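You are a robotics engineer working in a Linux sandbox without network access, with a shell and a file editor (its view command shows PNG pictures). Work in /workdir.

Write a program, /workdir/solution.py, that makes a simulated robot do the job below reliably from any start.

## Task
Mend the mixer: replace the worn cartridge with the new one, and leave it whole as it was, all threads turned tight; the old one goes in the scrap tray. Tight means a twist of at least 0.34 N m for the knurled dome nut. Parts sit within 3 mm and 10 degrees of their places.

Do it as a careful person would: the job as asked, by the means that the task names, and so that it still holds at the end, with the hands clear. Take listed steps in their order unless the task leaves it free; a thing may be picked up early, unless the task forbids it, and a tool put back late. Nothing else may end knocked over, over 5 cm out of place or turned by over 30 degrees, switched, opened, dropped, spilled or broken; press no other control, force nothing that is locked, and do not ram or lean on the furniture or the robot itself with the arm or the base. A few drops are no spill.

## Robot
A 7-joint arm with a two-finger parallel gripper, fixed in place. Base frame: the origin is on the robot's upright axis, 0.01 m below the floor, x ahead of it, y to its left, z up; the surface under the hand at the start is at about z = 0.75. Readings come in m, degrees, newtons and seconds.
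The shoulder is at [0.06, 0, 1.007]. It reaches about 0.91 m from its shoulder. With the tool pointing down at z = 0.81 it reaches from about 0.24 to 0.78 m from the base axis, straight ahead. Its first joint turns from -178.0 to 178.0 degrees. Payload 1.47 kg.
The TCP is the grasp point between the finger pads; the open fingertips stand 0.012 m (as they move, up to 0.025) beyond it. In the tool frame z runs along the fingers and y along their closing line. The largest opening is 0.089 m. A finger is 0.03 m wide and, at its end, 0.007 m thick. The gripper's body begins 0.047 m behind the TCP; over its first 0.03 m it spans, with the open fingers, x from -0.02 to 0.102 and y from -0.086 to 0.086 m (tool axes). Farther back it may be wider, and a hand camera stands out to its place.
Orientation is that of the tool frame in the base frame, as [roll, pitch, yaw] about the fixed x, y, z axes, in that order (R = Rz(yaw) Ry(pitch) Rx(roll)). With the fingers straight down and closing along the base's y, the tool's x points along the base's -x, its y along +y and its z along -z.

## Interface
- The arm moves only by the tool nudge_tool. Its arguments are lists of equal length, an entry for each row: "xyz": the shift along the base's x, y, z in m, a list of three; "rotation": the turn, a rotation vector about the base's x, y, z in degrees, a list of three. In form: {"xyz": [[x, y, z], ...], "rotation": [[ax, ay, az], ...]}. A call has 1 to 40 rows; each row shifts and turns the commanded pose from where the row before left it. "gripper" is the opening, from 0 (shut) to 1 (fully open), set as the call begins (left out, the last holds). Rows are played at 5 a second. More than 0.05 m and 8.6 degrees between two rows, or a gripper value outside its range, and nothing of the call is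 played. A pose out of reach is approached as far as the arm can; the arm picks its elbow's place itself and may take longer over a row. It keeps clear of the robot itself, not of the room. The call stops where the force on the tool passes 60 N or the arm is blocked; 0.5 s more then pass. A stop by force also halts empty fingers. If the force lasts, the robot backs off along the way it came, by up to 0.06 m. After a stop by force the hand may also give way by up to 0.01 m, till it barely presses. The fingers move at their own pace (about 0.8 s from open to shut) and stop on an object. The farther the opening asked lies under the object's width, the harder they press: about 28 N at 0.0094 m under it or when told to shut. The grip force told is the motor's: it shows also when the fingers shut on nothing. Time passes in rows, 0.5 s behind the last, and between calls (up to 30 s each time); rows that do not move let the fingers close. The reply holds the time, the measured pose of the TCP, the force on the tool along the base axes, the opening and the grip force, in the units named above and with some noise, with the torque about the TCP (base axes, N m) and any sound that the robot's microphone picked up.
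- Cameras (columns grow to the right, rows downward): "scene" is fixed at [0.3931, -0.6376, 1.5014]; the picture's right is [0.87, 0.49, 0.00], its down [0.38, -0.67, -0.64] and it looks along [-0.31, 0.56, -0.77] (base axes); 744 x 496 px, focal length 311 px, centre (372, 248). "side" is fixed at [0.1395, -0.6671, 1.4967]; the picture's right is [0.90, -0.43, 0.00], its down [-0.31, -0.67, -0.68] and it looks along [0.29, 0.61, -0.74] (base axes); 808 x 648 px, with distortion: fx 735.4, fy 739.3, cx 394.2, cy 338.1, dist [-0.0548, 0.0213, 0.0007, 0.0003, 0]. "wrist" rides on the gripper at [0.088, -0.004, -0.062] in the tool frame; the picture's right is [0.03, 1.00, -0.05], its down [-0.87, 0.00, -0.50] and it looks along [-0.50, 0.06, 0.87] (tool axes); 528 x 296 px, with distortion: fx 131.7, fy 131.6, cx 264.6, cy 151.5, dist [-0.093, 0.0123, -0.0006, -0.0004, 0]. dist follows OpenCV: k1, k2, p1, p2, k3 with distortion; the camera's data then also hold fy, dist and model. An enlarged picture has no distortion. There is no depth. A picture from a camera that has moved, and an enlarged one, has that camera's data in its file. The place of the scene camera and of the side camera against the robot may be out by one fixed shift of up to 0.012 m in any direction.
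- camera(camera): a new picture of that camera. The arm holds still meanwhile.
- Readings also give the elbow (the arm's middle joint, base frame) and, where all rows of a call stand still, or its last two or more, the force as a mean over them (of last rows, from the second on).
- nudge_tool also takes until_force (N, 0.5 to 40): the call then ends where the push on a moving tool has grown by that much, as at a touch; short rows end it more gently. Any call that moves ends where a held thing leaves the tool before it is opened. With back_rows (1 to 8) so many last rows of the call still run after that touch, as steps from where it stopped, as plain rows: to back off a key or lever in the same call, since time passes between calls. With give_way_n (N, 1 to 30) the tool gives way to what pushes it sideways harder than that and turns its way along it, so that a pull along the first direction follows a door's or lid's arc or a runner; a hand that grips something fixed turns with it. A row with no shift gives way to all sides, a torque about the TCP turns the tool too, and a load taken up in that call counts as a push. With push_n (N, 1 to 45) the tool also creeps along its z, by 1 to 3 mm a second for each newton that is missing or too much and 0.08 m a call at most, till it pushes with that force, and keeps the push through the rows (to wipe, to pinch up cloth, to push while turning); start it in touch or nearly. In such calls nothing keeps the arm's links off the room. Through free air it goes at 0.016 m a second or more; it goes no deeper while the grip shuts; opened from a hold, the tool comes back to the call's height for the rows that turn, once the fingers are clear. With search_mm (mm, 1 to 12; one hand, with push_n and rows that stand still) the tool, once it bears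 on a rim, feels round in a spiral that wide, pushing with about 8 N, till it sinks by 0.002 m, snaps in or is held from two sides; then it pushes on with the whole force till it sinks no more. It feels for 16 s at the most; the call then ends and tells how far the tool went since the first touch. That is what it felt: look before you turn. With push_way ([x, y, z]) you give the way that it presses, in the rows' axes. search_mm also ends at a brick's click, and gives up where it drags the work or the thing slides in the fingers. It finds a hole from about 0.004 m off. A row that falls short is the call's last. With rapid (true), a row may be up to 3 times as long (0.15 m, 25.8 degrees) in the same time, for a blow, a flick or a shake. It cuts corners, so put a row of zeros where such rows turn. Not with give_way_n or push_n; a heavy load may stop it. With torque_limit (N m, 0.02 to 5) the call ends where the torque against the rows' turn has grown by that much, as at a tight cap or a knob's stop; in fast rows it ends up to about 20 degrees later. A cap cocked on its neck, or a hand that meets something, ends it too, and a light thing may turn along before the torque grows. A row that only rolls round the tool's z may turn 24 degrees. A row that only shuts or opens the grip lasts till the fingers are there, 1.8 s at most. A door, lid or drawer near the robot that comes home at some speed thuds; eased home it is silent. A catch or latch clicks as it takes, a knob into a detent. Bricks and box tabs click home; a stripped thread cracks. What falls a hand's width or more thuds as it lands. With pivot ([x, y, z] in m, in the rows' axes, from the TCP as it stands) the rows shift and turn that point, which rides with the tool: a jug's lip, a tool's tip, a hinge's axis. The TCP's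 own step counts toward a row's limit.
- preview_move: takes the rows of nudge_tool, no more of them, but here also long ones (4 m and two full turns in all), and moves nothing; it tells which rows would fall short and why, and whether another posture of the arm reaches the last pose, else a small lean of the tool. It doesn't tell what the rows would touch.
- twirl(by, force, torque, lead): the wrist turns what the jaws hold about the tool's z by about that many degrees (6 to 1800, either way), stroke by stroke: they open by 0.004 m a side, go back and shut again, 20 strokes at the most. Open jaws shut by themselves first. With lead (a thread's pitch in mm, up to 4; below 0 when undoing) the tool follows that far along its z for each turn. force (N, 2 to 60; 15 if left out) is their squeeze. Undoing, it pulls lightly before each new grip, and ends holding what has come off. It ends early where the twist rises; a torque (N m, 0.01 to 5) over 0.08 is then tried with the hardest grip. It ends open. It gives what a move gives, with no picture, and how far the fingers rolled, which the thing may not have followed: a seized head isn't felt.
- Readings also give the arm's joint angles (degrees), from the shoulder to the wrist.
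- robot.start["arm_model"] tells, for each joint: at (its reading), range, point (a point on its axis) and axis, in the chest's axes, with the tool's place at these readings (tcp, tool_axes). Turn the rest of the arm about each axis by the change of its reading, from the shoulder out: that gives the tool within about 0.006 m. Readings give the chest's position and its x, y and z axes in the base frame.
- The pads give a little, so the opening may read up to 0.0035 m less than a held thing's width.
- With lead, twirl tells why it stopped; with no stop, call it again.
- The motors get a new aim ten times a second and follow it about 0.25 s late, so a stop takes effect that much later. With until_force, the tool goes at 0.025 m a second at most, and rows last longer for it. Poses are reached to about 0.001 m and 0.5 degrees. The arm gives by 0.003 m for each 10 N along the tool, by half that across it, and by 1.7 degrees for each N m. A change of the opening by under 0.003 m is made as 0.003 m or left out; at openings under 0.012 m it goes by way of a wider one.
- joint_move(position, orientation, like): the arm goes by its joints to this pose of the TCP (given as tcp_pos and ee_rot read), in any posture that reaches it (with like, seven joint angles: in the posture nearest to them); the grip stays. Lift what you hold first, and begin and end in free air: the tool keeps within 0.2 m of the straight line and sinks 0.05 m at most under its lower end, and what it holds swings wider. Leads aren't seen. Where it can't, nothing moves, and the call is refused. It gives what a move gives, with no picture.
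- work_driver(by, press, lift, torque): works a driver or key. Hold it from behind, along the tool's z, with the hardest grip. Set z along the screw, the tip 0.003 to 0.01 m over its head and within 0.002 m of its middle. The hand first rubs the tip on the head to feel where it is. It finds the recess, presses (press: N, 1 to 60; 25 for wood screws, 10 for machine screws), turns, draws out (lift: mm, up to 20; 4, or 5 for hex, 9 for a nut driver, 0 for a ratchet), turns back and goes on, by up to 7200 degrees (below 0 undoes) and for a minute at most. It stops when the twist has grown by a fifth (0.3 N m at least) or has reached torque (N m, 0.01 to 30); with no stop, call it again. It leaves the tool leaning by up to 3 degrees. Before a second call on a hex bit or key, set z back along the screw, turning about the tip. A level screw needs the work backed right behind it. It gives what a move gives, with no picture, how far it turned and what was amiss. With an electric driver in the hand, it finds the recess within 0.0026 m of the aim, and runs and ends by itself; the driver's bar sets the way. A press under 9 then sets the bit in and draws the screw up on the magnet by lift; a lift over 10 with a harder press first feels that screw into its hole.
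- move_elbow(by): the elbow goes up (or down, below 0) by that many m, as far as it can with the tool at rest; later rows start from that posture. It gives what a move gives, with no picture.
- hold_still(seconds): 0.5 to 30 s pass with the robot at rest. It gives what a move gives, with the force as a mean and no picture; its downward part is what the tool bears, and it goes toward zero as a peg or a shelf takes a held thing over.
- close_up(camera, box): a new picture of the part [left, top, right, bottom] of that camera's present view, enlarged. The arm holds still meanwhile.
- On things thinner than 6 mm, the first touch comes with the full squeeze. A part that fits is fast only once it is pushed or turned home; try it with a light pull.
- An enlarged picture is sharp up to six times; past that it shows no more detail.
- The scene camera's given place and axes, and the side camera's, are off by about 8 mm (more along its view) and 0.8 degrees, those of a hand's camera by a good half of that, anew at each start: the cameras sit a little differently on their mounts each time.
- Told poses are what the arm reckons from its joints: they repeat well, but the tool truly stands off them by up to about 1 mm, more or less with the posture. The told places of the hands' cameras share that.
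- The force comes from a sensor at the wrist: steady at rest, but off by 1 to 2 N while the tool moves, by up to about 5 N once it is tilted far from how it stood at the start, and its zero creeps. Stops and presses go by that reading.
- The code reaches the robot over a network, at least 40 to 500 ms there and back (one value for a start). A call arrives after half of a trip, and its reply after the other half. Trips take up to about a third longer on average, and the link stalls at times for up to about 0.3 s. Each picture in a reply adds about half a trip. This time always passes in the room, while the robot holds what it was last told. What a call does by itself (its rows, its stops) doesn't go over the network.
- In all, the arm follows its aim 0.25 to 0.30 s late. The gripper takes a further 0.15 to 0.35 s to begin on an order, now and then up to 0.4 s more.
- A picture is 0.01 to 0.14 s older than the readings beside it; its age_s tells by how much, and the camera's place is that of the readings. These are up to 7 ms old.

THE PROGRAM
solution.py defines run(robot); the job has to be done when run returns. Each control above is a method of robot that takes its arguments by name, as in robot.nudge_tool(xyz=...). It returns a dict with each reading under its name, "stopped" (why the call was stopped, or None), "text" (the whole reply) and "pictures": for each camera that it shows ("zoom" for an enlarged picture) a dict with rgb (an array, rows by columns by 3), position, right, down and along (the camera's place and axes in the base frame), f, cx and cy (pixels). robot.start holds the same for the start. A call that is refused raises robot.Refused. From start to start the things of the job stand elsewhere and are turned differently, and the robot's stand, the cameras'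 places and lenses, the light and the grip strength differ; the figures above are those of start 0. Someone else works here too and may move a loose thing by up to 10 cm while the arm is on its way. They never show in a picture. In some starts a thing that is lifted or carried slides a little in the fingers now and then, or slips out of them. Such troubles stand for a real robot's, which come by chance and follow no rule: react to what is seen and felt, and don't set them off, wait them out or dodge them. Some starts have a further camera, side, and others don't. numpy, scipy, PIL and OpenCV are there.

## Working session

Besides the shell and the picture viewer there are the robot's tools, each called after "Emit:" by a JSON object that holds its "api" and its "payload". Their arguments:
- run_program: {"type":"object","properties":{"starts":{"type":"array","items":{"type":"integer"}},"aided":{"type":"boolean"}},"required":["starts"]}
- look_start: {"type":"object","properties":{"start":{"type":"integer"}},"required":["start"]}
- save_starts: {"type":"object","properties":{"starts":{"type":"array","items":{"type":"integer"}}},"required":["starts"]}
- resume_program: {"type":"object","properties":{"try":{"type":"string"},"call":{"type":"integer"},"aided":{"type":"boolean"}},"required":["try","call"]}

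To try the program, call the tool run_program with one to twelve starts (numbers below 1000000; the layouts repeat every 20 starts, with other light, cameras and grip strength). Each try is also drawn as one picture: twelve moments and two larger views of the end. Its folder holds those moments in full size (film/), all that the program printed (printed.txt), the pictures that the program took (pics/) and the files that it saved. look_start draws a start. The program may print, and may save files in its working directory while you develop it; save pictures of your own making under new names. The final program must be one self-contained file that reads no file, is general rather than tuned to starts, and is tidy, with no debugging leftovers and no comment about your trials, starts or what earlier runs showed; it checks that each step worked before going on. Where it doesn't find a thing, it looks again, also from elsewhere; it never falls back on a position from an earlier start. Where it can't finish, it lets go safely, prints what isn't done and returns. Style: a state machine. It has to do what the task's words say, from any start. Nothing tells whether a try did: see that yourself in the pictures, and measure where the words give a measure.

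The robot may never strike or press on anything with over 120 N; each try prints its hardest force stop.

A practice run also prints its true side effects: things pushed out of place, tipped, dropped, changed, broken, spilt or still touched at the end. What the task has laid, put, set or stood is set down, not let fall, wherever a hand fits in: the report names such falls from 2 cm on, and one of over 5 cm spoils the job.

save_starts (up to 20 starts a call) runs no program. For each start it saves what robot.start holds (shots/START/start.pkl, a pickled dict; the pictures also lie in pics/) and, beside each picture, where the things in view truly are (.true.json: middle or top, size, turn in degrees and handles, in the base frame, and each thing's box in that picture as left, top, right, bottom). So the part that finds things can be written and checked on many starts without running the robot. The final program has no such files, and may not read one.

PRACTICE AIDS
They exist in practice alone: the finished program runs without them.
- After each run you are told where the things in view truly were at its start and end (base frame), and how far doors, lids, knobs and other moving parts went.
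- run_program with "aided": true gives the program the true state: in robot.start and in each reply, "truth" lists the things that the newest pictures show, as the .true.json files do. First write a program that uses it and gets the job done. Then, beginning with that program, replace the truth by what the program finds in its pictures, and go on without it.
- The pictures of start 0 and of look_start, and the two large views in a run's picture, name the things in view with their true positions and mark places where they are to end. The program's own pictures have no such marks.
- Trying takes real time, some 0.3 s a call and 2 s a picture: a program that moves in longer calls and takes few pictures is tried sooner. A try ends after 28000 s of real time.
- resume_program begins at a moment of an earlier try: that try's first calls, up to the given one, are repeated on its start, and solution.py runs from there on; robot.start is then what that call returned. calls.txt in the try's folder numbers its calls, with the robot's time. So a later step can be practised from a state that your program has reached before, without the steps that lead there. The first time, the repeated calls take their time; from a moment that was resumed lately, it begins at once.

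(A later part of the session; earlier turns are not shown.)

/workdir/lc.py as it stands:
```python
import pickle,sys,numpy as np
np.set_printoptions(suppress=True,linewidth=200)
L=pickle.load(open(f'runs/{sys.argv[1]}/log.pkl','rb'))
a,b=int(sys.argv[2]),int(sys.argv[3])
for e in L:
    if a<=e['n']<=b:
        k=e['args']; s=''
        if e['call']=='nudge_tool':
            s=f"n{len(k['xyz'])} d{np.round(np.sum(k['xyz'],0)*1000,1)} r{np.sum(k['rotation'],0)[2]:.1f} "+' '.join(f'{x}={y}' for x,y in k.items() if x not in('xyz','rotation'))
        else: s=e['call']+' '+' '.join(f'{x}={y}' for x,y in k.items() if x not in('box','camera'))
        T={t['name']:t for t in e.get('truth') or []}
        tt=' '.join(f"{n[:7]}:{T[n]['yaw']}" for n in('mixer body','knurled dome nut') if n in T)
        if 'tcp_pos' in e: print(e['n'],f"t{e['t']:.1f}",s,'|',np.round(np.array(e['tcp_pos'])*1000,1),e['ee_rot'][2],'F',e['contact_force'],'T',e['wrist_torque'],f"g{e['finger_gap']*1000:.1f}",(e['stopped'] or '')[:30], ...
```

```bash
cd /workdir && cut -c1-190 runs/018_start0/trace.txt | grep -v "press = " | sed -n 1,130p
```

```text
   1 find_mixer 
   5 measure_mixer 
  21     feel = True p[429.3 -59.2 917.1] w-0 lean0.2 F[0.2 0.2 0.8] T[-0.04  0.05  0.01] gap0.0
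  23   = fix [ 2.7  0.4 -9.2 -2.6  2.9 -8.5] s 0.974
  23 survey_table 
  32   find new cartridge
  38       examine = True first 0.44 new cartridge m0.42 at [448.6 138.1 753.5] h97.9 tilt0 ERR [-0.3  0.1 -0.4] yaw1 truetilt0
  38 pull_lever 
  40     find_mixer = mixer m0.46 at [427.  -59.2 749.3] h4.5 tilt0 ERR [ 0.4 -0.6 -0.4] yaw0 truetilt0
  45       feel = False p[427.6 -59.1 889.4] w14 lean0.2 F[-0.3 -0.3  0.3] T[ 0.02 -0.07 -0.01] gap62.8
  45     approach = mixer m0.46 d[-0.1  0.2  0. ] p[427.6 -59.1 889.4] w14 lean0.2 F[-0.3 -0.3  0.3] T[ 0.02 -0.07 -0.01] gap62.8
  52     pull = True p[427.7 -58.9 910.4] w14 lean0.2 F[ 0.  -0.2 -0.6] T[ 0.01  0.   -0.01] gap40.5
  52 lay_aside 
  52   lay 
  56       feel = True p[ 503.2 -270.7  773.6] w-57 lean0.1 F[-0.6  0.3  1.1] T[-0.01 -0.01  0.  ] gap40.5
  58     = p[ 503.2 -270.8  823.7] w-57 lean0.1 F[-0.1  0.   1. ] T[0.01 0.06 0.  ] gap62.3
  58 check_off lever
  58   find lever
  65       examine = True first 0.44 lever m0.45 at [ 503.1 -272.1  747.8] h-88.2 tilt0 ERR [ 0.1 -0.4 -1.7] yaw-0 truetilt0
  65 unscrew_nut 
  67     find_mixer = mixer m0.43 at [426.7 -59.  749.3] h4.3 tilt0 ERR [ 0.1 -0.3 -0.4] yaw0 truetilt0
  72       feel = False p[427.2 -59.2 855.7] w13 lean0.2 F[-0.1 -0.2 -0.2] T[ 0.07  0.04 -0.01] gap72.5
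  72     approach = mixer m0.42 d[-0.   0.2  0. ] p[427.2 -59.2 855.7] w13 lean0.2 F[-0.1 -0.2 -0.2] T[ 0.07  0.04 -0.01] gap72.5
  84     stroke = 40 True nut z 0.1 p[426.9 -59.  856.4] w-95 lean0.2 F[ 3.5 -0.8  0.4] T[-0.04  0.05  0.  ] gap49.7
  92     stroke = 270 True nut z 1.2 p[427.1 -58.7 857.7] w135 lean0.2 F[-3.4  0.3  0.1] T[ 0.03  0.1  -0.02] gap49.9
  97     pull = False p[428.2 -58.8 857.5] w135 lean0.1 F[ 2.6 -0.6  0.6] T[-0.12  0.18  0.02] gap49.9
 104     stroke = 270 True nut z 2.4 p[426.1 -57.4 859.8] w135 lean0.2 F[-1.1  2.4  0.8] T[-0.04  0.16 -0.04] gap49.9
 109     pull = False p[428.2 -58.4 859.8] w135 lean0.1 F[ 2.6 -0.5  0.9] T[-0.27  0.1   0.02] gap49.7
 116     stroke = 270 True nut z 3.5 p[425.6 -58.2 860.7] w135 lean0.4 F[-0.2  2.4 -0.5] T[0.14 0.06 0.  ] gap49.7
 119     pull = True p[426.7 -59.4 870.8] w135 lean0.2 F[-0.2 -0.2 -0.3] T[ 0.05  0.05 -0.01] gap49.7
 119 lay_aside 
 119   lay 
 123       feel = True p[578.3  62.2 772.4] w30 lean0.2 F[0.2 0.5 1.1] T[-0.07  0.03  0.01] gap49.7
 125     = p[578.   61.7 822.7] w30 lean0.2 F[-0.2 -0.2  0.7] T[ 0.07 -0.03  0.01] gap71.5
 125 check_off nut
 125   find nut
 132       examine = True first 0.54 nut m0.51 at [577.4  61.1 748.4] h2.0 tilt0 ERR [ 0.4 -0.9 -1. ] yaw-22 truetilt0
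 132 pull_worn 
 134     find_mixer = mixer m0.43 at [426.4 -58.7 749.3] h4.6 tilt0 ERR [ 0.8 -0.3 -0.4] yaw1 truetilt0
 139       feel = False p[426.5 -58.6 887.8] w14 lean0.1 F[0.  0.4 0.1] T[-0.06  0.04 -0.01] gap31.3
 139     approach = mixer m0.43 d[-0.5  0.2  0. ] p[426.5 -58.6 887.8] w14 lean0.1 F[0.  0.4 0.1] T[-0.06  0.04 -0.01] gap31.3
 152     pull = True p[426.8 -58.8 916.6] w14 lean0.2 F[-0.2 -0.2 -0.9] T[0.04 0.02 0.  ] gap8.7
 152 scrap_worn 
 155     find_tray = [ 0.369 -0.349  0.749] [0.37, -0.351, 0.754]
 155   lay 
 158       feel = True p[ 369.5 -350.5  827.5] w-0 lean0.0 F[0.1 0.1 1.2] T[0.04 0.03 0.  ] gap8.7
 160     = p[ 369.3 -350.   877.2] w-0 lean0.0 F[0.4 0.1 0.5] T[ 0.    0.11 -0.01] gap30.8
 160   find worn cartridge
 169       examine = True first 0.56 worn cartridge m0.51 at [ 369.2 -350.2  753.7] h42.2 tilt0 ERR [-0.5 -1.9 -0.2] yaw91 truetilt0
 171     find_tray = [ 0.369 -0.349  0.749] [0.37, -0.351, 0.754]
 171 insert_new 
 171   find new cartridge
 177       examine = True first 0.46 new cartridge m0.39 at [448.6 138.2 753.7] h99.3 tilt0 ERR [-0.2  0.2 -0.2] yaw2 truetilt0
 182       feel = False p[449.1 137.8 824.9] w80 lean0.1 F[-0.4 -0.   0.6] T[ 0.01 -0.01 -0.01] gap30.4
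 182     approach = new cartridge m0.48 d[ 0.  -0.1  0. ] p[449.1 137.8 824.9] w80 lean0.1 F[-0.4 -0.   0.6] T[ 0.01 -0.01 -0.01] gap30.4
 184     pull = True p[449.5 138.4 829.1] w80 lean0.1 F[-0.5 -0.  -0.2] T[ 0.   -0.02 -0.01] gap8.7
 184   fit new cartridge 0.017
 187       find_mixer = mixer m0.43 at [426.6 -58.7 749.3] h4.2 tilt0 ERR [ 0.1 -0.  -0.4] yaw0 truetilt0
 189       feel = True p[426.  -59.1 900.4] w13 lean0.2 F[ 0.  -0.1  0.8] T[ 0.04 -0.03 -0.01] gap8.7
 190       check_hold = slide -0.3 new cartridge m0.36 at [426.5 -58.7 829.5] h4.4 tilt0 ERR [0.5 0.2 0.6] yaw0 truetilt0
 190     = over seat 13.2 p[426.  -59.1 900.4] w13 lean0.2 F[ 0.  -0.1  0.8] T[ 0.04 -0.03 -0.01] gap8.7
 191   push_home 0.1369
 196       feel = True p[425.8 -59.4 919.7] w14 lean0.2 F[-0.5  0.2 -0.4] T[-0.06 -0.09  0.  ] gap0.0
 209       feel = True p[425.5 -59.2 907. ] w14 lean0.2 F[0.  0.1 0.6] T[ 0.02 -0.01  0.  ] gap0.0
 209     = over -0.1 ['pop']
 209 start_nut 
 209   find nut
 218       examine = True first 0.55 nut m0.55 at [577.2  61.1 748.4] h7.0 tilt0 ERR [ 0.2 -0.9 -1. ] yaw-17 truetilt0
 222     !! approach: the nut has moved gap 0.0729 F [-0.1 -0.1 -0.4  0.  -0.1  0. ]
 222 recover 
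 224 start_nut 
 224   find nut
 233       examine = False first 0.31 [0.644 0.21  0.778] m0.00
 243       examine = True first 0.42 nut m0.46 at [548.8 -28.4 748.4] h1.7 tilt0 ERR [-0.2 -0.4 -1. ] yaw-22 truetilt0
 248       feel = False p[548.8 -28.2 772.9] w65 lean0.3 F[-0.1 -0.   0.2] T[-0.03  0.01  0.01] gap72.9
 248     approach = nut m0.47 d[ 0.1 -0.3  0. ] p[548.8 -28.2 772.9] w65 lean0.3 F[-0.1 -0.   0.2] T[-0.03  0.01  0.01] gap72.9
 250     pull = True p[550.1 -28.5 777.4] w65 lean0.3 F[-0.1  0.  -0.2] T[-0.05  0.04 -0.01] gap49.9
 250   fit nut 0.0065
 253       find_mixer = mixer m0.48 at [426.6 -58.6 749.3] h4.2 tilt0 ERR [ 0.1  0.1 -0.4] yaw0 truetilt0
 255       feel = True p[426.6 -58.5 861. ] w13 lean0.5 F[-0.3  0.3  1.4] T[-0.04 -0.02  0.02] gap49.9
 256       check_hold = slide -0.1 nut m0.43 at [426.5 -58.6 836.5] h4.3 tilt0 ERR [-0.5 -0.6  0.1] yaw37 truetilt0
 256     = over seat 4.4 p[426.6 -58.5 861. ] w13 lean0.5 F[-0.3  0.3  1.4] T[-0.04 -0.02  0.02] gap49.9
 264     stroke = -270 True nut z 2.9 p[426.8 -57.4 855.2] w-135 lean0.2 F[ 1.8  3.  -0.9] T[ 0.03 -0.11  0.01] gap50.4
 264 screw_nut 
 274     stroke = -270 True nut z 1.7 p[425.8 -58.  858.6] w-135 lean0.3 F[0.1 0.8 1. ] T[-0.07  0.    0.03] gap50.4
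 284     stroke = -270 True nut z 0.8 p[426.7 -57.3 857.2] w-135 lean0.3 F[0.3 3.1 0.9] T[-0.08 -0.05  0.01] gap50.4
 294     stroke = -270 True nut z -0.3 p[426.1 -57.6 856.7] w-135 lean0.4 F[-0.2  3.1  1. ] T[-0.1  -0.21 -0.02] gap50.4
 302     stroke = -270 False nut z -0.3 p[426.  -58.9 856.6] w122 lean0.2 F[-0.5  0.3  1.8] T[ 0.08 -0.09  0.11] gap50.4
 303 tighten_nut 
 418     !! find_mixer: the mixer is nowhere to be seen gap 0.0704 F [-0.5 -0.1  0.5  0.  -0.  -0. ]
 418 recover 
 420 screw_nut 
 534     !! find_mixer: the mixer is nowhere to be seen gap 0.0851 F [-0.8 -0.1  0.4  0.  -0.1 -0. ]
 534 recover 
 536 free_nut 
 536   unscrew_nut 
 618       !! find_mixer: out of reach, approached as far as the arm can gap 0.0888 F [ 0.  -0.1  0.6  0.  -0.  -0. ]
 618 recover 
 620 start_nut 
 620   find nut
 626       examine = True first 0.56 nut m0.47 at [425.8 -59.5 832.4] h12.1 tilt0 ERR [ 0.8 -1.5 -0. ] yaw-32 truetilt0
 631       feel = False p[425.9 -59.8 856.5] w2 lean0.4 F[-0.1  0.1 -0.1] T[-0.04 -0.01  0.  ] gap72.9
 631     approach = nut m0.49 d[-0.2  0.1  0. ] p[425.9 -59.8 856.5] w2 lean0.4 F[-0.1  0.1 -0.1] T[-0.04 -0.01  0.  ] gap72.9
 797     pull = False p[426.5 -60.  856.5] w1 lean0.3 F[ 1.7 -0.9  1.5] T[-0.15  0.19 -0.05] gap49.7
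 797   !! start_nut: the nut does not come up gap 0.0497 F [ 1.7 -0.9  1.5 -0.2  0.2 -0. ]
 797 recover 
 799 start_nut 
 799   find nut
 806       examine = True first 0.53 nut m0.43 at [425.6 -60.1 832.7] h1.1 tilt0 ERR [ 0.6 -2.1  0.3] yaw-46 truetilt0
 811       feel = False p[426.  -60.5 857.2] w-10 lean0.4 F[-0.  -0.1  0.1] T[0.01 0.   0.01] gap72.9
 811     approach = nut m0.51 d[ 0. -0.  0.] p[426.  -60.5 857.2] w-10 lean0.4 F[-0.  -0.1  0.1] T[0.01 0.   0.01] gap72.9
 976     pull = False p[427.4 -60.2 857.7] w-10 lean0.3 F[ 2.8  0.6 -0.1] T[-0.15  0.1   0.04] gap50.4
 976   !! start_nut: the nut does not come up gap 0.0504 F [ 2.8  0.6 -0.1 -0.2  0.1  0. ]
 976 recover 
 978 start_nut 
 978   find nut
 985       examine = True first 0.49 nut m0.42 at [426.7 -60.2 832.6] h4.4 tilt0 ERR [ 0.7 -2.2  0.2] yaw-44 truetilt0
 990       feel = False p[427.4 -60.9 857. ] w-6 lean0.4 F[-0.2 -0.2  0.3] T[0.01 0.01 0.01] gap72.5
 990     approach = nut m0.49 d[0.  0.1 0. ] p[427.4 -60.9 857. ] w-6 lean0.4 F[-0.2 -0.2  0.3] T[0.01 0.01 0.01] gap72.5
1156     pull = False p[427.9 -60.5 857.7] w-6 lean0.7 F[3.1 0.  0.3] T[-0.21 -0.02  0.03] gap50.4
1156   !! start_nut: the nut does not come up gap 0.0504 F [ 3.1  0.   0.3 -0.2 -0.   0. ]
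1156 recover 
1158 start_nut 
1158   find nut
1165       examine = True first 0.55 nut m0.42 at [427.1 -60.5 832.4] h20.5 tilt0 ERR [ 0.1 -1.5 -0. ] yaw-26 truetilt0
1170       feel = False p[427.7 -61.1 856.6] w-30 lean0.3 F[-0.1  0.3  0.2] T[-0.04  0.01  0.01] gap72.5
1170     approach = nut m0.53 d[ 0.2 -0.2  0. ] p[427.7 -61.1 856.6] w-30 lean0.3 F[-0.1  0.3  0.2] T[-0.04  0.01  0.01] gap72.5
1336     pull = False p[428.6 -60.8 857.3] w-30 lean0.4 F[ 1.8  1.8 -0.5] T[-0.04  0.22 -0.01] gap49.9
1336   !! start_nut: the nut does not come up gap 0.0499 F [ 1.8  1.8 -0.5 -0.   0.2 -0. ]
1336 recover 
```

```bash
cd /workdir && python3 lc.py 018_start1 240 274 | cut -c1-200; echo; python3 lc.py 018_start0 255 303 | cut -c1-200 | grep -v "r0.0  |"
```

```text
240 t524.5 n3 d[-0.5 -0.4  0. ] r0.1  | [477.6 -77.3 948.5] 22.4 F [-0.7, -0.2, -1.2] T [0.01, -0.1, 0.02] g52.8   mixer b:-67.0 knurled:-147.0
241 t533.0 n40 d[  0.3  -0.1 -97.8] r0.0 until_force=4.0 | [478.3 -77.5 859.7] 22.4 F [1.6, -0.8, -5.1] T [0.1, -0.05, 0.04] g53.1 stopped in row 38: the force o  mixer b:-67.0 knurled:-147.0
243 t534.9 n3 d[0. 0. 4.] r0.0  | [478.5 -77.4 865.2] 22.4 F [-0.8, -0.4, -1.0] T [0.05, -0.11, 0.02] g53.1   mixer b:-67.0 knurled:-147.0
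244 t536.3 n3 d[1.  0.7 0. ] r0.0  | [479.  -76.4 864.7] 22.4 F [-0.7, -0.4, -1.2] T [0.06, -0.1, 0.02] g53.1   mixer b:-67.0 knurled:-147.0
245 t538.0 n9 d[  0.5  -0.3 -15. ] r0.0 until_force=4.0 | [478.8 -77.  859.5] 22.4 F [-0.2, -0.6, 0.2] T [0.11, -0.01, 0.01] g52.8 stopped in row 5: the force on  mixer b:-67.0 knurled:-147.0
247 t541.9 n9 d[0. 0. 0.] r101.8  | [479. -77. 859.] 124.3 F [-0.3, -0.5, -0.8] T [0.07, -0.04, 0.03] g53.6   mixer b:-3.0 knurled:-82.0
248 t544.0 n6 d[-0.3  0.1 -5.3] r0.0  | [478.9 -76.6 855.6] 124.3 F [-3.1, -0.2, 4.5] T [0.12, -0.06, 0.03] g53.6   mixer b:-3.0 knurled:-82.0
249 t545.6 n4 d[-1.2  0.2 -0.4] r0.0  | [478.9 -76.6 855.6] 124.4 F [0.6, -0.2, 3.3] T [0.13, -0.01, 0.02] g53.6   mixer b:-3.0 knurled:-82.0
250 t555.3 n40 d[ 0.   0.  -1.1] r-270.0 torque_limit=0.12 | [478.7 -77.5 854.7] -145.4 F [0.9, -1.5, 2.9] T [-0.15, -0.18, 0.05] g53.6   mixer b:-3.0 knurled:8.0
251 t556.3 n1 d[0. 0. 0.] r0.0 torque_limit=0.12 | [478.7 -77.5 854.7] -145.4 F [1.0, -1.7, 2.7] T [-0.13, -0.17, 0.04] g53.6   mixer b:-3.0 knurled:8.0
252 t558.1 n5 d[ 1.  -0.2  2.5] r-0.0  | [478.7 -77.5 854.7] -145.4 F [2.5, -1.6, 0.1] T [0.0, -0.06, 0.04] g53.6   mixer b:-3.0 knurled:8.0
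253 t559.8 n4 d[ 0.4 -0.1  0.6] r0.0  | [478.7 -77.5 854.7] -145.5 F [-0.9, -3.0, -1.6] T [0.01, -0.11, 0.02] g53.6   mixer b:-3.0 knurled:8.0
254 t562.4 n3 d[0. 0. 0.] r0.0 gripper=0.7413539090127199 | [479.7 -77.5 855.7] -145.5 F [-0.6, -0.4, -0.2] T [0.05, -0.09, 0.01] g66.1   mixer b:-3.0 knurled:8.0
255 t566.3 n15 d[0. 0. 0.] r270.0  | [479.6 -77.4 855.9] 124.4 F [-0.6, -0.8, 0.1] T [0.12, -0.08, 0.02] g66.1   mixer b:-3.0 knurled:8.0
256 t567.7 n3 d[-1.3  0.3  0.3] r0.0  | [478.7 -76.8 856.1] 124.3 F [-0.8, -0.5, 0.1] T [0.08, -0.11, 0.01] g66.1   mixer b:-3.0 knurled:8.0
257 t570.2 n3 d[0. 0. 0.] r0.0 gripper=0.0 | [478.8 -76.7 856.2] 124.3 F [-0.8, -0.5, 0.2] T [0.09, -0.1, 0.02] g53.6   mixer b:-3.0 knurled:8.0
258 t572.2 n6 d[-1.3  0.2 -5.2] r0.0  | [478.8 -76.7 856.2] 124.3 F [-0.3, -0.8, 8.2] T [0.08, 0.08, 0.02] g53.6   mixer b:-3.0 knurled:8.0
259 t573.9 n4 d[-1.2  0.2 -0.6] r0.0  | [478.8 -76.7 856.2] 124.3 F [0.0, -1.7, 9.2] T [-0.01, -0.03, 0.03] g53.6   mixer b:-3.0 knurled:8.0
260 t582.7 n40 d[ 0.   0.  -1.1] r-270.0 torque_limit=0.12 | [478.6 -77.8 854.8] -145.6 F [0.0, -2.5, 9.6] T [0.01, -0.02, 0.05] g53.6   mixer b:-3.0 knurled:98.0
261 t583.8 n1 d[0. 0. 0.] r0.0 torque_limit=0.12 | [478.6 -77.8 854.8] -145.6 F [-0.2, -2.3, 9.6] T [-0.03, -0.03, 0.05] g53.6   mixer b:-3.0 knurled:98.0
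262 t585.9 n6 d[ 0.8 -0.2  5.2] r0.0  | [478.6 -77.8 854.8] -145.6 F [1.8, -3.5, 0.6] T [-0.04, -0.21, 0.03] g53.6   mixer b:-3.0 knurled:98.0
263 t587.5 n4 d[ 1.5 -0.2  1. ] r0.0  | [478.5 -77.8 854.8] -145.6 F [1.5, -2.7, 0.2] T [0.09, -0.08, 0.02] g53.6   mixer b:-3.0 knurled:98.0
264 t589.2 n4 d[0.1 0.  0.7] r0.0  | [478.5 -77.8 854.8] -145.7 F [1.2, -4.1, 0.1] T [0.08, -0.1, 0.04] g53.6   mixer b:-3.0 knurled:98.0
265 t591.3 n3 d[0. 0. 0.] r0.0 gripper=0.7413539090127199 | [478.6 -76.1 855.9] -145.7 F [-0.7, -0.5, 0.0] T [0.07, -0.09, 0.01] g66.1   mixer b:-3.0 knurled:98.0
266 t595.2 n15 d[0. 0. 0.] r270.0  | [478.1 -76.8 856.2] 124.3 F [-0.6, -0.7, -0.2] T [0.1, -0.07, 0.01] g66.1   mixer b:-3.0 knurled:98.0
267 t596.6 n3 d[ 0.2 -0.3 -1.4] r0.0  | [478.1 -76.8 855. ] 124.3 F [-0.6, -0.7, -0.4] T [0.1, -0.06, 0.01] g66.1   mixer b:-3.0 knurled:98.0
268 t599.1 n3 d[0. 0. 0.] r0.0 gripper=0.0 | [478.5 -76.7 855.4] 124.3 F [-1.5, -0.6, 2.2] T [0.11, -0.06, 0.02] g53.6   mixer b:-3.0 knurled:98.0
269 t601.1 n6 d[-1.6  0.2 -5.1] r0.0  | [478.5 -76.7 855.3] 124.3 F [-2.7, 0.4, 9.2] T [0.04, -0.06, 0.0] g53.6   mixer b:-3.0 knurled:98.0
270 t602.8 n4 d[-1.   0.2  0.1] r0.0  | [478.5 -76.7 855.3] 124.3 F [-2.4, -0.5, 10.3] T [0.15, -0.19, 0.03] g53.6   mixer b:-3.0 knurled:98.0
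271 t611.6 n40 d[ 0.   0.  -1.1] r-270.0 torque_limit=0.12 | [478.4 -77.7 853.9] -145.4 F [0.6, -1.4, 8.0] T [-0.02, -0.13, 0.05] g53.6   mixer b:-3.0 knurled:-172.0
272 t612.7 n1 d[0. 0. 0.] r0.0 torque_limit=0.12 | [478.4 -77.7 853.9] -145.4 F [0.5, -1.6, 7.9] T [-0.08, -0.12, 0.04] g53.6   mixer b:-3.0 knurled:-172.0
273 t614.8 n6 d[ 1.3 -0.2  5.2] r0.0  | [478.3 -77.7 853.9] -145.4 F [2.4, -2.6, 0.3] T [0.01, -0.31, 0.04] g53.6   mixer b:-3.0 knurled:-172.0
274 t616.6 n4 d[ 1.2 -0.2  0.8] r0.0  | [478.3 -77.6 853.9] -145.5 F [1.3, -3.6, 0.1] T [-0.03, -0.05, -0.02] g53.6   mixer b:-3.0 knurled:-172.0

255 t479.4 n40 d[ -0.4  -0.2 -93.8] r0.0 until_force=4.0 | [426.6 -58.5 861. ] 4.2 F [-0.3, -0.3, 0.3] T [0.04, -0.05, 0.03] g49.9 stopped in row 37: the force o  mixer b:-86.0 knurled:-123.0
257 t482.4 n11 d[0. 0. 0.] r121.8  | [426.7 -58.4 861.5] 126.0 F [-0.1, -0.4, -0.6] T [0.05, -0.04, 0.01] g50.4   mixer b:-5.0 knurled:-33.0
261 t495.5 n40 d[ 0.   0.  -1.1] r-270.0 torque_limit=0.12 | [427.  -57.3 855.2] -143.9 F [2.5, 2.2, 3.0] T [0.11, -0.01, 0.04] g50.4   mixer b:-5.0 knurled:57.0
262 t496.3 n1 d[0. 0. 0.] r0.0 torque_limit=0.12 | [427.  -57.3 855.2] -143.9 F [2.6, 2.2, 3.0] T [0.12, 0.02, 0.04] g50.4   mixer b:-5.0 knurled:57.0
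265 t501.3 n3 d[0. 0. 0.] r0.0 gripper=0.7055182925147324 | [426.8 -57.4 855.2] -144.0 F [-0.5, -0.7, -0.3] T [0.09, -0.1, 0.01] g63.3   mixer b:-5.0 knurled:57.0
266 t504.9 n15 d[0. 0. 0.] r270.0  | [427.4 -58.7 855.9] 126.1 F [-0.5, -0.6, -0.1] T [0.08, -0.09, 0.01] g63.3   mixer b:-5.0 knurled:57.0
268 t508.2 n3 d[0. 0. 0.] r0.0 gripper=0.0 | [425.6 -58.4 859.8] 126.1 F [-0.1, -0.2, -0.1] T [0.0, -0.02, 0.02] g50.4   mixer b:-5.0 knurled:57.0
271 t520.0 n40 d[ 0.   0.  -1.1] r-270.0 torque_limit=0.12 | [425.8 -58.  858.6] -144.0 F [-0.7, 1.6, 8.5] T [0.16, -0.02, 0.05] g50.4   mixer b:-5.0 knurled:147.0
272 t520.8 n1 d[0. 0. 0.] r0.0 torque_limit=0.12 | [425.9 -58.  858.6] -144.0 F [-0.7, 1.7, 8.5] T [0.17, -0.04, 0.0] g50.4   mixer b:-5.0 knurled:147.0
275 t525.6 n3 d[0. 0. 0.] r0.0 gripper=0.7055182925147324 | [425.9 -58.  858.6] -144.0 F [0.0, -0.2, -0.5] T [0.01, -0.03, 0.0] g62.3   mixer b:-5.0 knurled:147.0
276 t529.2 n15 d[0. 0. 0.] r270.0  | [425.7 -58.2 859.1] 125.9 F [-0.2, -0.8, -0.4] T [0.1, -0.06, 0.01] g62.3   mixer b:-5.0 knurled:147.0
278 t532.5 n3 d[0. 0. 0.] r0.0 gripper=0.0 | [426.4 -59.  858.1] 125.8 F [-2.8, -1.8, 0.6] T [0.04, -0.09, 0.02] g50.4   mixer b:-5.0 knurled:146.0
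281 t544.3 n40 d[ 0.   0.  -1.1] r-270.0 torque_limit=0.12 | [426.7 -57.3 857.2] -143.7 F [0.6, 3.1, 6.3] T [0.25, -0.08, 0.04] g50.4   mixer b:-5.0 knurled:-123.0
282 t545.1 n1 d[0. 0. 0.] r0.0 torque_limit=0.12 | [426.7 -57.3 857.2] -143.8 F [1.3, 2.8, 5.6] T [0.25, -0.13, -0.03] g50.4   mixer b:-5.0 knurled:-123.0
285 t550.1 n3 d[0. 0. 0.] r0.0 gripper=0.7055182925147324 | [426.9 -59.  857. ] -143.9 F [-0.3, -0.3, -0.2] T [0.03, -0.08, 0.01] g62.3   mixer b:-5.0 knurled:-123.0
286 t553.7 n15 d[0. 0. 0.] r270.0  | [427.  -58.6 857.8] 125.8 F [-0.2, -0.2, -0.2] T [0.02, -0.05, 0.01] g62.3   mixer b:-5.0 knurled:-123.0
288 t556.5 n3 d[0. 0. 0.] r0.0 gripper=0.0 | [426.1 -58.9 857.8] 125.7 F [-0.9, -0.1, 2.3] T [0.04, 0.01, 0.03] g50.4   mixer b:-5.0 knurled:-123.0
291 t569.1 n40 d[ 0.   0.  -1.1] r-270.0 torque_limit=0.12 | [426.4 -57.5 856.7] -143.7 F [-1.2, 3.9, 9.3] T [0.08, -0.19, -0.01] g50.4   mixer b:-5.0 knurled:-33.0
292 t569.9 n1 d[0. 0. 0.] r0.0 torque_limit=0.12 | [426.4 -57.5 856.7] -143.8 F [0.7, 3.2, 8.3] T [0.39, 0.01, 0.0] g50.4   mixer b:-5.0 knurled:-33.0
295 t574.9 n3 d[0. 0. 0.] r0.0 gripper=0.7055182925147324 | [426.8 -58.4 856.5] -144.2 F [-0.2, -0.5, -0.2] T [0.06, -0.05, 0.0] g62.3   mixer b:-5.0 knurled:-33.0
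296 t578.4 n15 d[0. 0. 0.] r270.0  | [426.3 -58.9 856.6] 125.9 F [-0.2, -0.3, -0.6] T [0.04, -0.07, 0.01] g62.3   mixer b:-5.0 knurled:-33.0
298 t581.6 n3 d[0. 0. 0.] r0.0 gripper=0.0 | [426.5 -58.8 856.6] 125.8 F [-0.4, -0.1, -0.2] T [0.03, -0.12, 0.03] g50.4   mixer b:-5.0 knurled:-33.0
301 t586.1 n40 d[ 0.   0.  -1.1] r-270.0 torque_limit=0.12 | [426.  -58.9 856.7] 112.6 F [0.7, 0.2, -0.2] T [0.03, 0.07, -0.12] g50.4 stopped in row 4: the torque g  mixer b:-5.0 knurled:-46.0
303 t589.1 n3 d[0. 0. 0.] r0.0 gripper=0.7956083826048225 | [426.  -58.9 856.6] 112.9 F [-0.1, -0.5, -0.2] T [0.06, -0.04, 0.0] g70.4   mixer b:-5.0 knurled:-46.0
```

```bash
cd /workdir; grep -n "def tight" -A48 dev/aided.py | cut -c1-200
```

```text
(no output)
```

```bash
cd /workdir && python3 lc.py 018_start1 562 595 | cut -c1-200; ls runs | tr '\n' ' '; ls runs/018_start1
```

```text
562 t1134.8 n23 d[ -0.4   0.  -50. ] r0.0 until_force=4.0 | [480.1 -79.3 873. ] 93.4 F [-0.5, -0.9, -0.4] T [0.11, -0.06, 0.01] g77.1   mixer b:3.0 knurled:146.0
563 t1136.9 n3 d[0. 0. 0.] r0.0 gripper=0.7413539090127199 | [479.7 -78.7 873.2] 93.4 F [-0.1, -0.8, -0.1] T [0.1, 0.0, 0.02] g66.1   mixer b:3.0 knurled:146.0
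564 t1140.6 n14 d[0.3 0.3 1.8] r-91.2  | [480.  -79.  874.4] 2.4 F [-0.9, -0.4, 0.0] T [0.05, -0.13, 0.02] g66.1   mixer b:3.0 knurled:146.0
565 t1142.6 n3 d[0. 0. 0.] r0.0 gripper=0.0 | [480.  -78.6 874.5] 2.5 F [-0.9, -0.3, 0.1] T [0.08, -0.13, 0.0] g52.5   mixer b:3.0 knurled:146.0
566 t1144.7 n6 d[-1.   0.1 -5.2] r0.0  | [480.1 -78.6 874.7] 2.5 F [-2.7, -0.4, 8.9] T [-0.06, -0.04, 0.06] g51.9   mixer b:3.0 knurled:146.0
567 t1146.8 n6 d[-2.2  0.3 -5.2] r-0.0  | [480.2 -78.6 874.7] 2.6 F [-4.4, 1.3, 16.9] T [-0.25, -0.02, -0.08] g51.9   mixer b:3.0 knurled:146.0
568 t1148.8 n6 d[-2.1  0.3 -5.2] r0.0  | [480.2 -78.6 874.5] 2.6 F [-4.7, 1.0, 24.9] T [-0.12, 0.04, 0.14] g52.5   mixer b:3.0 knurled:146.0
569 t1150.9 n6 d[-2.1  0.3 -5.2] r0.0  | [480.3 -78.5 874.3] 2.4 F [-5.2, 0.9, 33.0] T [0.1, 0.0, 0.21] g52.5   mixer b:3.0 knurled:146.0
570 t1152.9 n6 d[-2.   0.2 -5.2] r0.0  | [478.5 -78.5 861.9] 2.2 F [3.8, -1.2, 18.2] T [0.03, -0.12, 0.1] g53.1   mixer b:3.0 knurled:146.0
571 t1155.1 n7 d[ 3.7 -0.5 -5.2] r0.0  | [478.6 -78.7 857.4] 2.1 F [-5.0, -0.1, 23.9] T [0.14, -0.01, 0.07] g53.1   mixer b:3.0 knurled:146.0
572 t1157.3 n6 d[-1.6  0.3 -5.2] r0.0  | [478.9 -78.7 854.5] 2.0 F [-3.9, 0.3, 26.9] T [0.17, 0.07, -0.03] g53.1   mixer b:3.0 knurled:146.0
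573 t1159.3 n6 d[-0.8  0.1 -5.2] r0.0  | [478.7 -78.7 850.5] 1.9 F [-4.7, 0.0, 29.2] T [0.18, -0.08, -0.23] g53.1   mixer b:3.0 knurled:146.0
574 t1161.3 n6 d[-0.7  0.1 -5.1] r0.0  | [478.7 -78.7 850.6] 1.9 F [-6.6, 1.0, 38.3] T [-0.08, 0.1, -0.36] g53.1   mixer b:3.0 knurled:146.0
575 t1163.4 n6 d[-2.1  0.2 -3.8] r0.0  | [478.7 -78.7 850.6] 1.9 F [-6.5, 0.8, 44.7] T [0.13, 0.14, -0.23] g53.1   mixer b:3.0 knurled:146.0
576 t1165.0 n4 d[-0.9  0.1  0.2] r0.0  | [478.7 -78.7 850.6] 1.9 F [-6.4, 0.6, 44.3] T [0.25, -0.1, -0.13] g53.1   mixer b:3.0 knurled:146.0
577 t1166.8 n4 d[0. 0. 0.] r-3.0  | [478.7 -78.6 850.6] 1.5 F [-4.7, -2.9, 43.4] T [0.35, -0.01, 1.15] g53.1   mixer b:3.0 knurled:146.0
578 t1167.8 n1 d[0. 0. 0.] r0.0  | [478.7 -78.6 850.6] 1.4 F [-4.1, -2.9, 42.6] T [0.48, -0.05, 1.23] g53.1   mixer b:3.0 knurled:146.0
579 t1168.8 n1 d[0. 0. 0.] r0.0  | [478.7 -78.6 850.6] 1.3 F [-5.1, -2.6, 43.6] T [0.24, 0.0, 1.06] g53.1   mixer b:3.0 knurled:146.0
580 t1169.9 n1 d[0. 0. 0.] r0.0  | [478.7 -78.6 850.6] 1.3 F [-4.8, -2.7, 43.4] T [0.37, 0.07, 1.13] g53.1   mixer b:3.0 knurled:146.0
581 t1171.0 n1 d[0. 0. 0.] r0.0  | [478.7 -78.6 850.6] 1.2 F [-4.9, -2.9, 42.9] T [0.3, -0.23, 1.1] g53.1   mixer b:3.0 knurled:146.0
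582 t1172.0 n1 d[0. 0. 0.] r0.0  | [478.7 -78.6 850.6] 1.2 F [-4.9, -2.8, 43.1] T [0.43, -0.16, 1.07] g53.1   mixer b:3.0 knurled:146.0
583 t1173.0 n1 d[0. 0. 0.] r0.0  | [478.7 -78.6 850.6] 1.1 F [-5.5, -2.4, 44.5] T [0.28, 0.14, 0.96] g53.1   mixer b:3.0 knurled:146.0
584 t1174.1 n1 d[0. 0. 0.] r0.0  | [478.7 -78.6 850.6] 1.1 F [-5.6, -2.5, 44.2] T [0.49, 0.04, 1.01] g53.1   mixer b:3.0 knurled:146.0
585 t1175.2 n1 d[0. 0. 0.] r0.0  | [478.7 -78.6 850.6] 1.0 F [-5.0, -2.6, 42.8] T [0.26, -0.28, 0.91] g53.1   mixer b:3.0 knurled:146.0
586 t1176.6 n3 d[0. 0. 0.] r1.0  | [478.7 -78.6 850.6] 1.0 F [-6.1, -1.9, 45.0] T [0.36, 0.03, 0.58] g53.1   mixer b:3.0 knurled:146.0
587 t1178.7 n6 d[ 1.4 -0.1  5.1] r0.0  | [478.7 -78.7 850.6] 0.9 F [-5.1, -1.1, 35.0] T [0.08, -0.32, 0.33] g53.1   mixer b:3.0 knurled:146.0
588 t1180.8 n6 d[ 2.1 -0.3  5.1] r0.0  | [478.7 -78.7 850.7] 0.9 F [-3.5, -1.4, 27.3] T [0.41, 0.16, 0.38] g53.1   mixer b:3.0 knurled:146.0
589 t1182.8 n6 d[ 2.3 -0.3  5.1] r0.0  | [478.6 -78.7 850.7] 0.8 F [-2.9, -0.6, 19.5] T [0.0, 0.25, 0.13] g53.1   mixer b:3.0 knurled:146.0
590 t1184.8 n6 d[ 2.1 -0.3  5.1] r0.0  | [478.7 -78.6 850.8] 0.8 F [-1.0, -1.4, 10.6] T [-0.06, 0.11, 0.18] g53.1   mixer b:3.0 knurled:146.0
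591 t1186.9 n6 d[ 2.5 -0.3  5.1] r0.0  | [478.7 -78.7 850.8] 0.5 F [-2.5, -0.4, 4.4] T [-0.31, 0.19, -0.1] g53.1   mixer b:3.0 knurled:146.0
592 t1188.6 n4 d[ 1.1 -0.2  1.6] r0.0  | [478.7 -78.6 850.9] 0.5 F [-4.5, -1.1, 0.2] T [0.21, -0.03, 0.0] g53.1   mixer b:3.0 knurled:146.0
593 t1190.2 n4 d[0.3 0.  0.2] r0.0  | [480.4 -78.4 850.6] 0.5 F [0.1, -1.6, -0.1] T [0.61, 0.09, 0.12] g53.1   mixer b:3.0 knurled:146.0
594 t1192.1 n3 d[0. 0. 0.] r0.0 gripper=0.83144399910281 | [480.2 -78.1 851.9] 0.5 F [-0.6, -0.6, -0.3] T [0.07, -0.08, 0.01] g73.7   mixer b:3.0 knurled:146.0
595 t1194.1 n6 d[-0.2 -0.3 96.4] r0.0  | [479.5 -78.7 948. ] 0.5 F [0.2, -0.7, -0.2] T [0.1, 0.03, 0.01] g73.7   mixer b:3.0 knurled:146.0
002_start0 003_start0 004_start0 005_start0 006_start0 007_start0 008_start0 009_start0 010_start0 011_start0 012_start0 013_start12 013_start2 014_start2 015_start1 015_start10 015_start11 015_start12 015_start2 015_start3 015_start4 015_start5 015_start6 015_start7 015_start8 015_start9 016_start5 017_start5 018_start0 018_start1 calls.txt
film
film.png
log.pkl
pics
printed.txt
solution.py
trace.txt
```

```bash
cd /workdir && grep -n "def " dev/aided.py | cut -c1-150; grep -n "shoulder" -B1 -A16 dev/aided.py | cut -c1-220 | sed -n 1,90p
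```

```text
3:def press(a, P, R, n=7):
12:def run(robot):
17:    def zoom(P, rad, tag):
25:    def axis():
28:    def lever():
31:    def foot(n): return at_height(T[n]['centre'], T[n]['foot_top_z'][0])
32:    def down(p, R, gap=None):
34:    def held(tag):
40:    def ease(by, tag):
48:    def carry(p, R, tag):
69:    def spot():
```

```bash
cd /workdir && python3 - <<'E'
import pickle,numpy as np
np.set_printoptions(suppress=True,linewidth=200)
for s in (1,2,3,4,6,9):
    L=pickle.load(open(f'runs/015_start{s}/log.pkl','rb'))
    tags=sorted({e['tag'] for e in L})
    if s==1: print(tags)
    out=[]
    for e in L:
        if e['tag'].startswith('tight') and e['call']=='nudge_tool':
            T={t['name']:t for t in e.get('truth') or []}
            r=np.sum(e['args']['rotation'],0)[2]
            out.append(f"{e['n']} r{r:.1f} F{e['contact_force'][2]:.0f} T{e['wrist_torque'][2]:.2f} g{e['finger_gap']*1000:.1f} z{e['tcp_pos'][2]*1000:.1f} {T['knurled dome nut']['yaw']-T['mixer body']['yaw']:.0f}/{T['mixer body']['yaw']:.0f}")
    print(s,len(out)); print(' | '.join(o for o in out if ' r0.0' not in o and ' r-0.0' not in o))
E
```

```text
['', 'board', 'calib', 'empty', 'end', 'insert', 'lever', 'lever_hand0', 'lever_hand1', 'lever_hand2', 'lever_hand3', 'lever_off', 'lever_on', 'lever_wide', 'loosen', 'loosened', 'mixer', 'mixer_wide', 'new', 'new_hand0', 'new_hand1', 'new_in', 'new_top', 'new_wide', 'nut', 'nut_hand0', 'nut_hand1', 'nut_hand2', 'nut_hand3', 'nut_on', 'nut_on2', 'nut_wide', 'scrap', 'screw', 'survey', 'tighten', 'tile', 'touch', 'unscrew', 'worn', 'worn_hand0', 'worn_hand1', 'worn_in', 'worn_tray']
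1 56
232 r8.7 F0 T0.02 g66.1 z852.4 228/-68 | 242 r-3.0 F38 T0.36 g53.1 z873.1 226/-68 | 249 r-3.0 F38 T0.24 g53.1 z873.0 223/-68 | 251 r-3.0 F38 T0.71 g53.1 z872.9 220/-68 | 258 r-3.0 F38 T0.69 g52.8 z872.9 219/-68 | 265 r-3.0 F38 T0.54 g52.5 z873.4 219/-68 | 272 r-3.0 F39 T0.48 g51.6 z873.6 218/-68 | 279 r-3.0 F38 T0.71 g51.6 z873.8 218/-68 | 288 r38.6 F0 T0.02 g74.8 z922.5 217/-68
2 0

3 48
235 r106.9 F0 T0.01 g62.8 z852.5 194/-82 | 244 r-3.0 F37 T0.63 g49.5 z860.3 192/-82 | 251 r-3.0 F35 T0.49 g50.5 z859.9 191/-82 | 258 r-3.0 F36 T0.74 g50.5 z859.6 190/-82 | 265 r-3.0 F35 T0.80 g50.5 z859.6 188/-82 | 272 r-3.0 F35 T0.78 g50.5 z859.5 188/-82 | 279 r-3.0 F17 T-0.12 g50.0 z850.4 187/-82 | 283 r-0.8 F0 T0.00 g75.2 z906.0 188/-81
4 42
238 r20.8 F0 T-0.01 g63.6 z855.3 177/-70 | 248 r-3.0 F38 T0.35 g50.0 z865.5 174/-70 | 255 r-3.0 F36 T0.48 g50.0 z865.0 172/-70 | 262 r-3.0 F37 T0.19 g50.4 z864.7 169/-70 | 264 r-3.0 F36 T0.87 g50.4 z864.7 167/-70 | 271 r-3.0 F36 T0.97 g50.4 z864.5 165/-70 | 280 r44.3 F0 T-0.01 g74.8 z909.9 165/-70
6 0

9 44
274 r-54.8 F0 T0.02 g64.6 z857.9 -12/-77 | 282 r-3.0 F38 T0.08 g50.9 z861.6 -13/-77 | 284 r-3.0 F36 T0.20 g50.9 z861.6 -15/-77 | 286 r-3.0 F36 T0.25 g50.9 z861.6 -18/-77 | 288 r-3.0 F36 T0.35 g50.6 z861.8 -19/-77 | 295 r-3.0 F36 T0.61 g50.6 z861.8 -21/-77 | 302 r-3.0 F36 T0.67 g50.6 z862.1 -23/-78 | 309 r-3.0 F37 T0.82 g50.6 z862.1 -24/-80 | 318 r-10.8 F0 T0.02 g74.9 z908.8 -24/-81
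```

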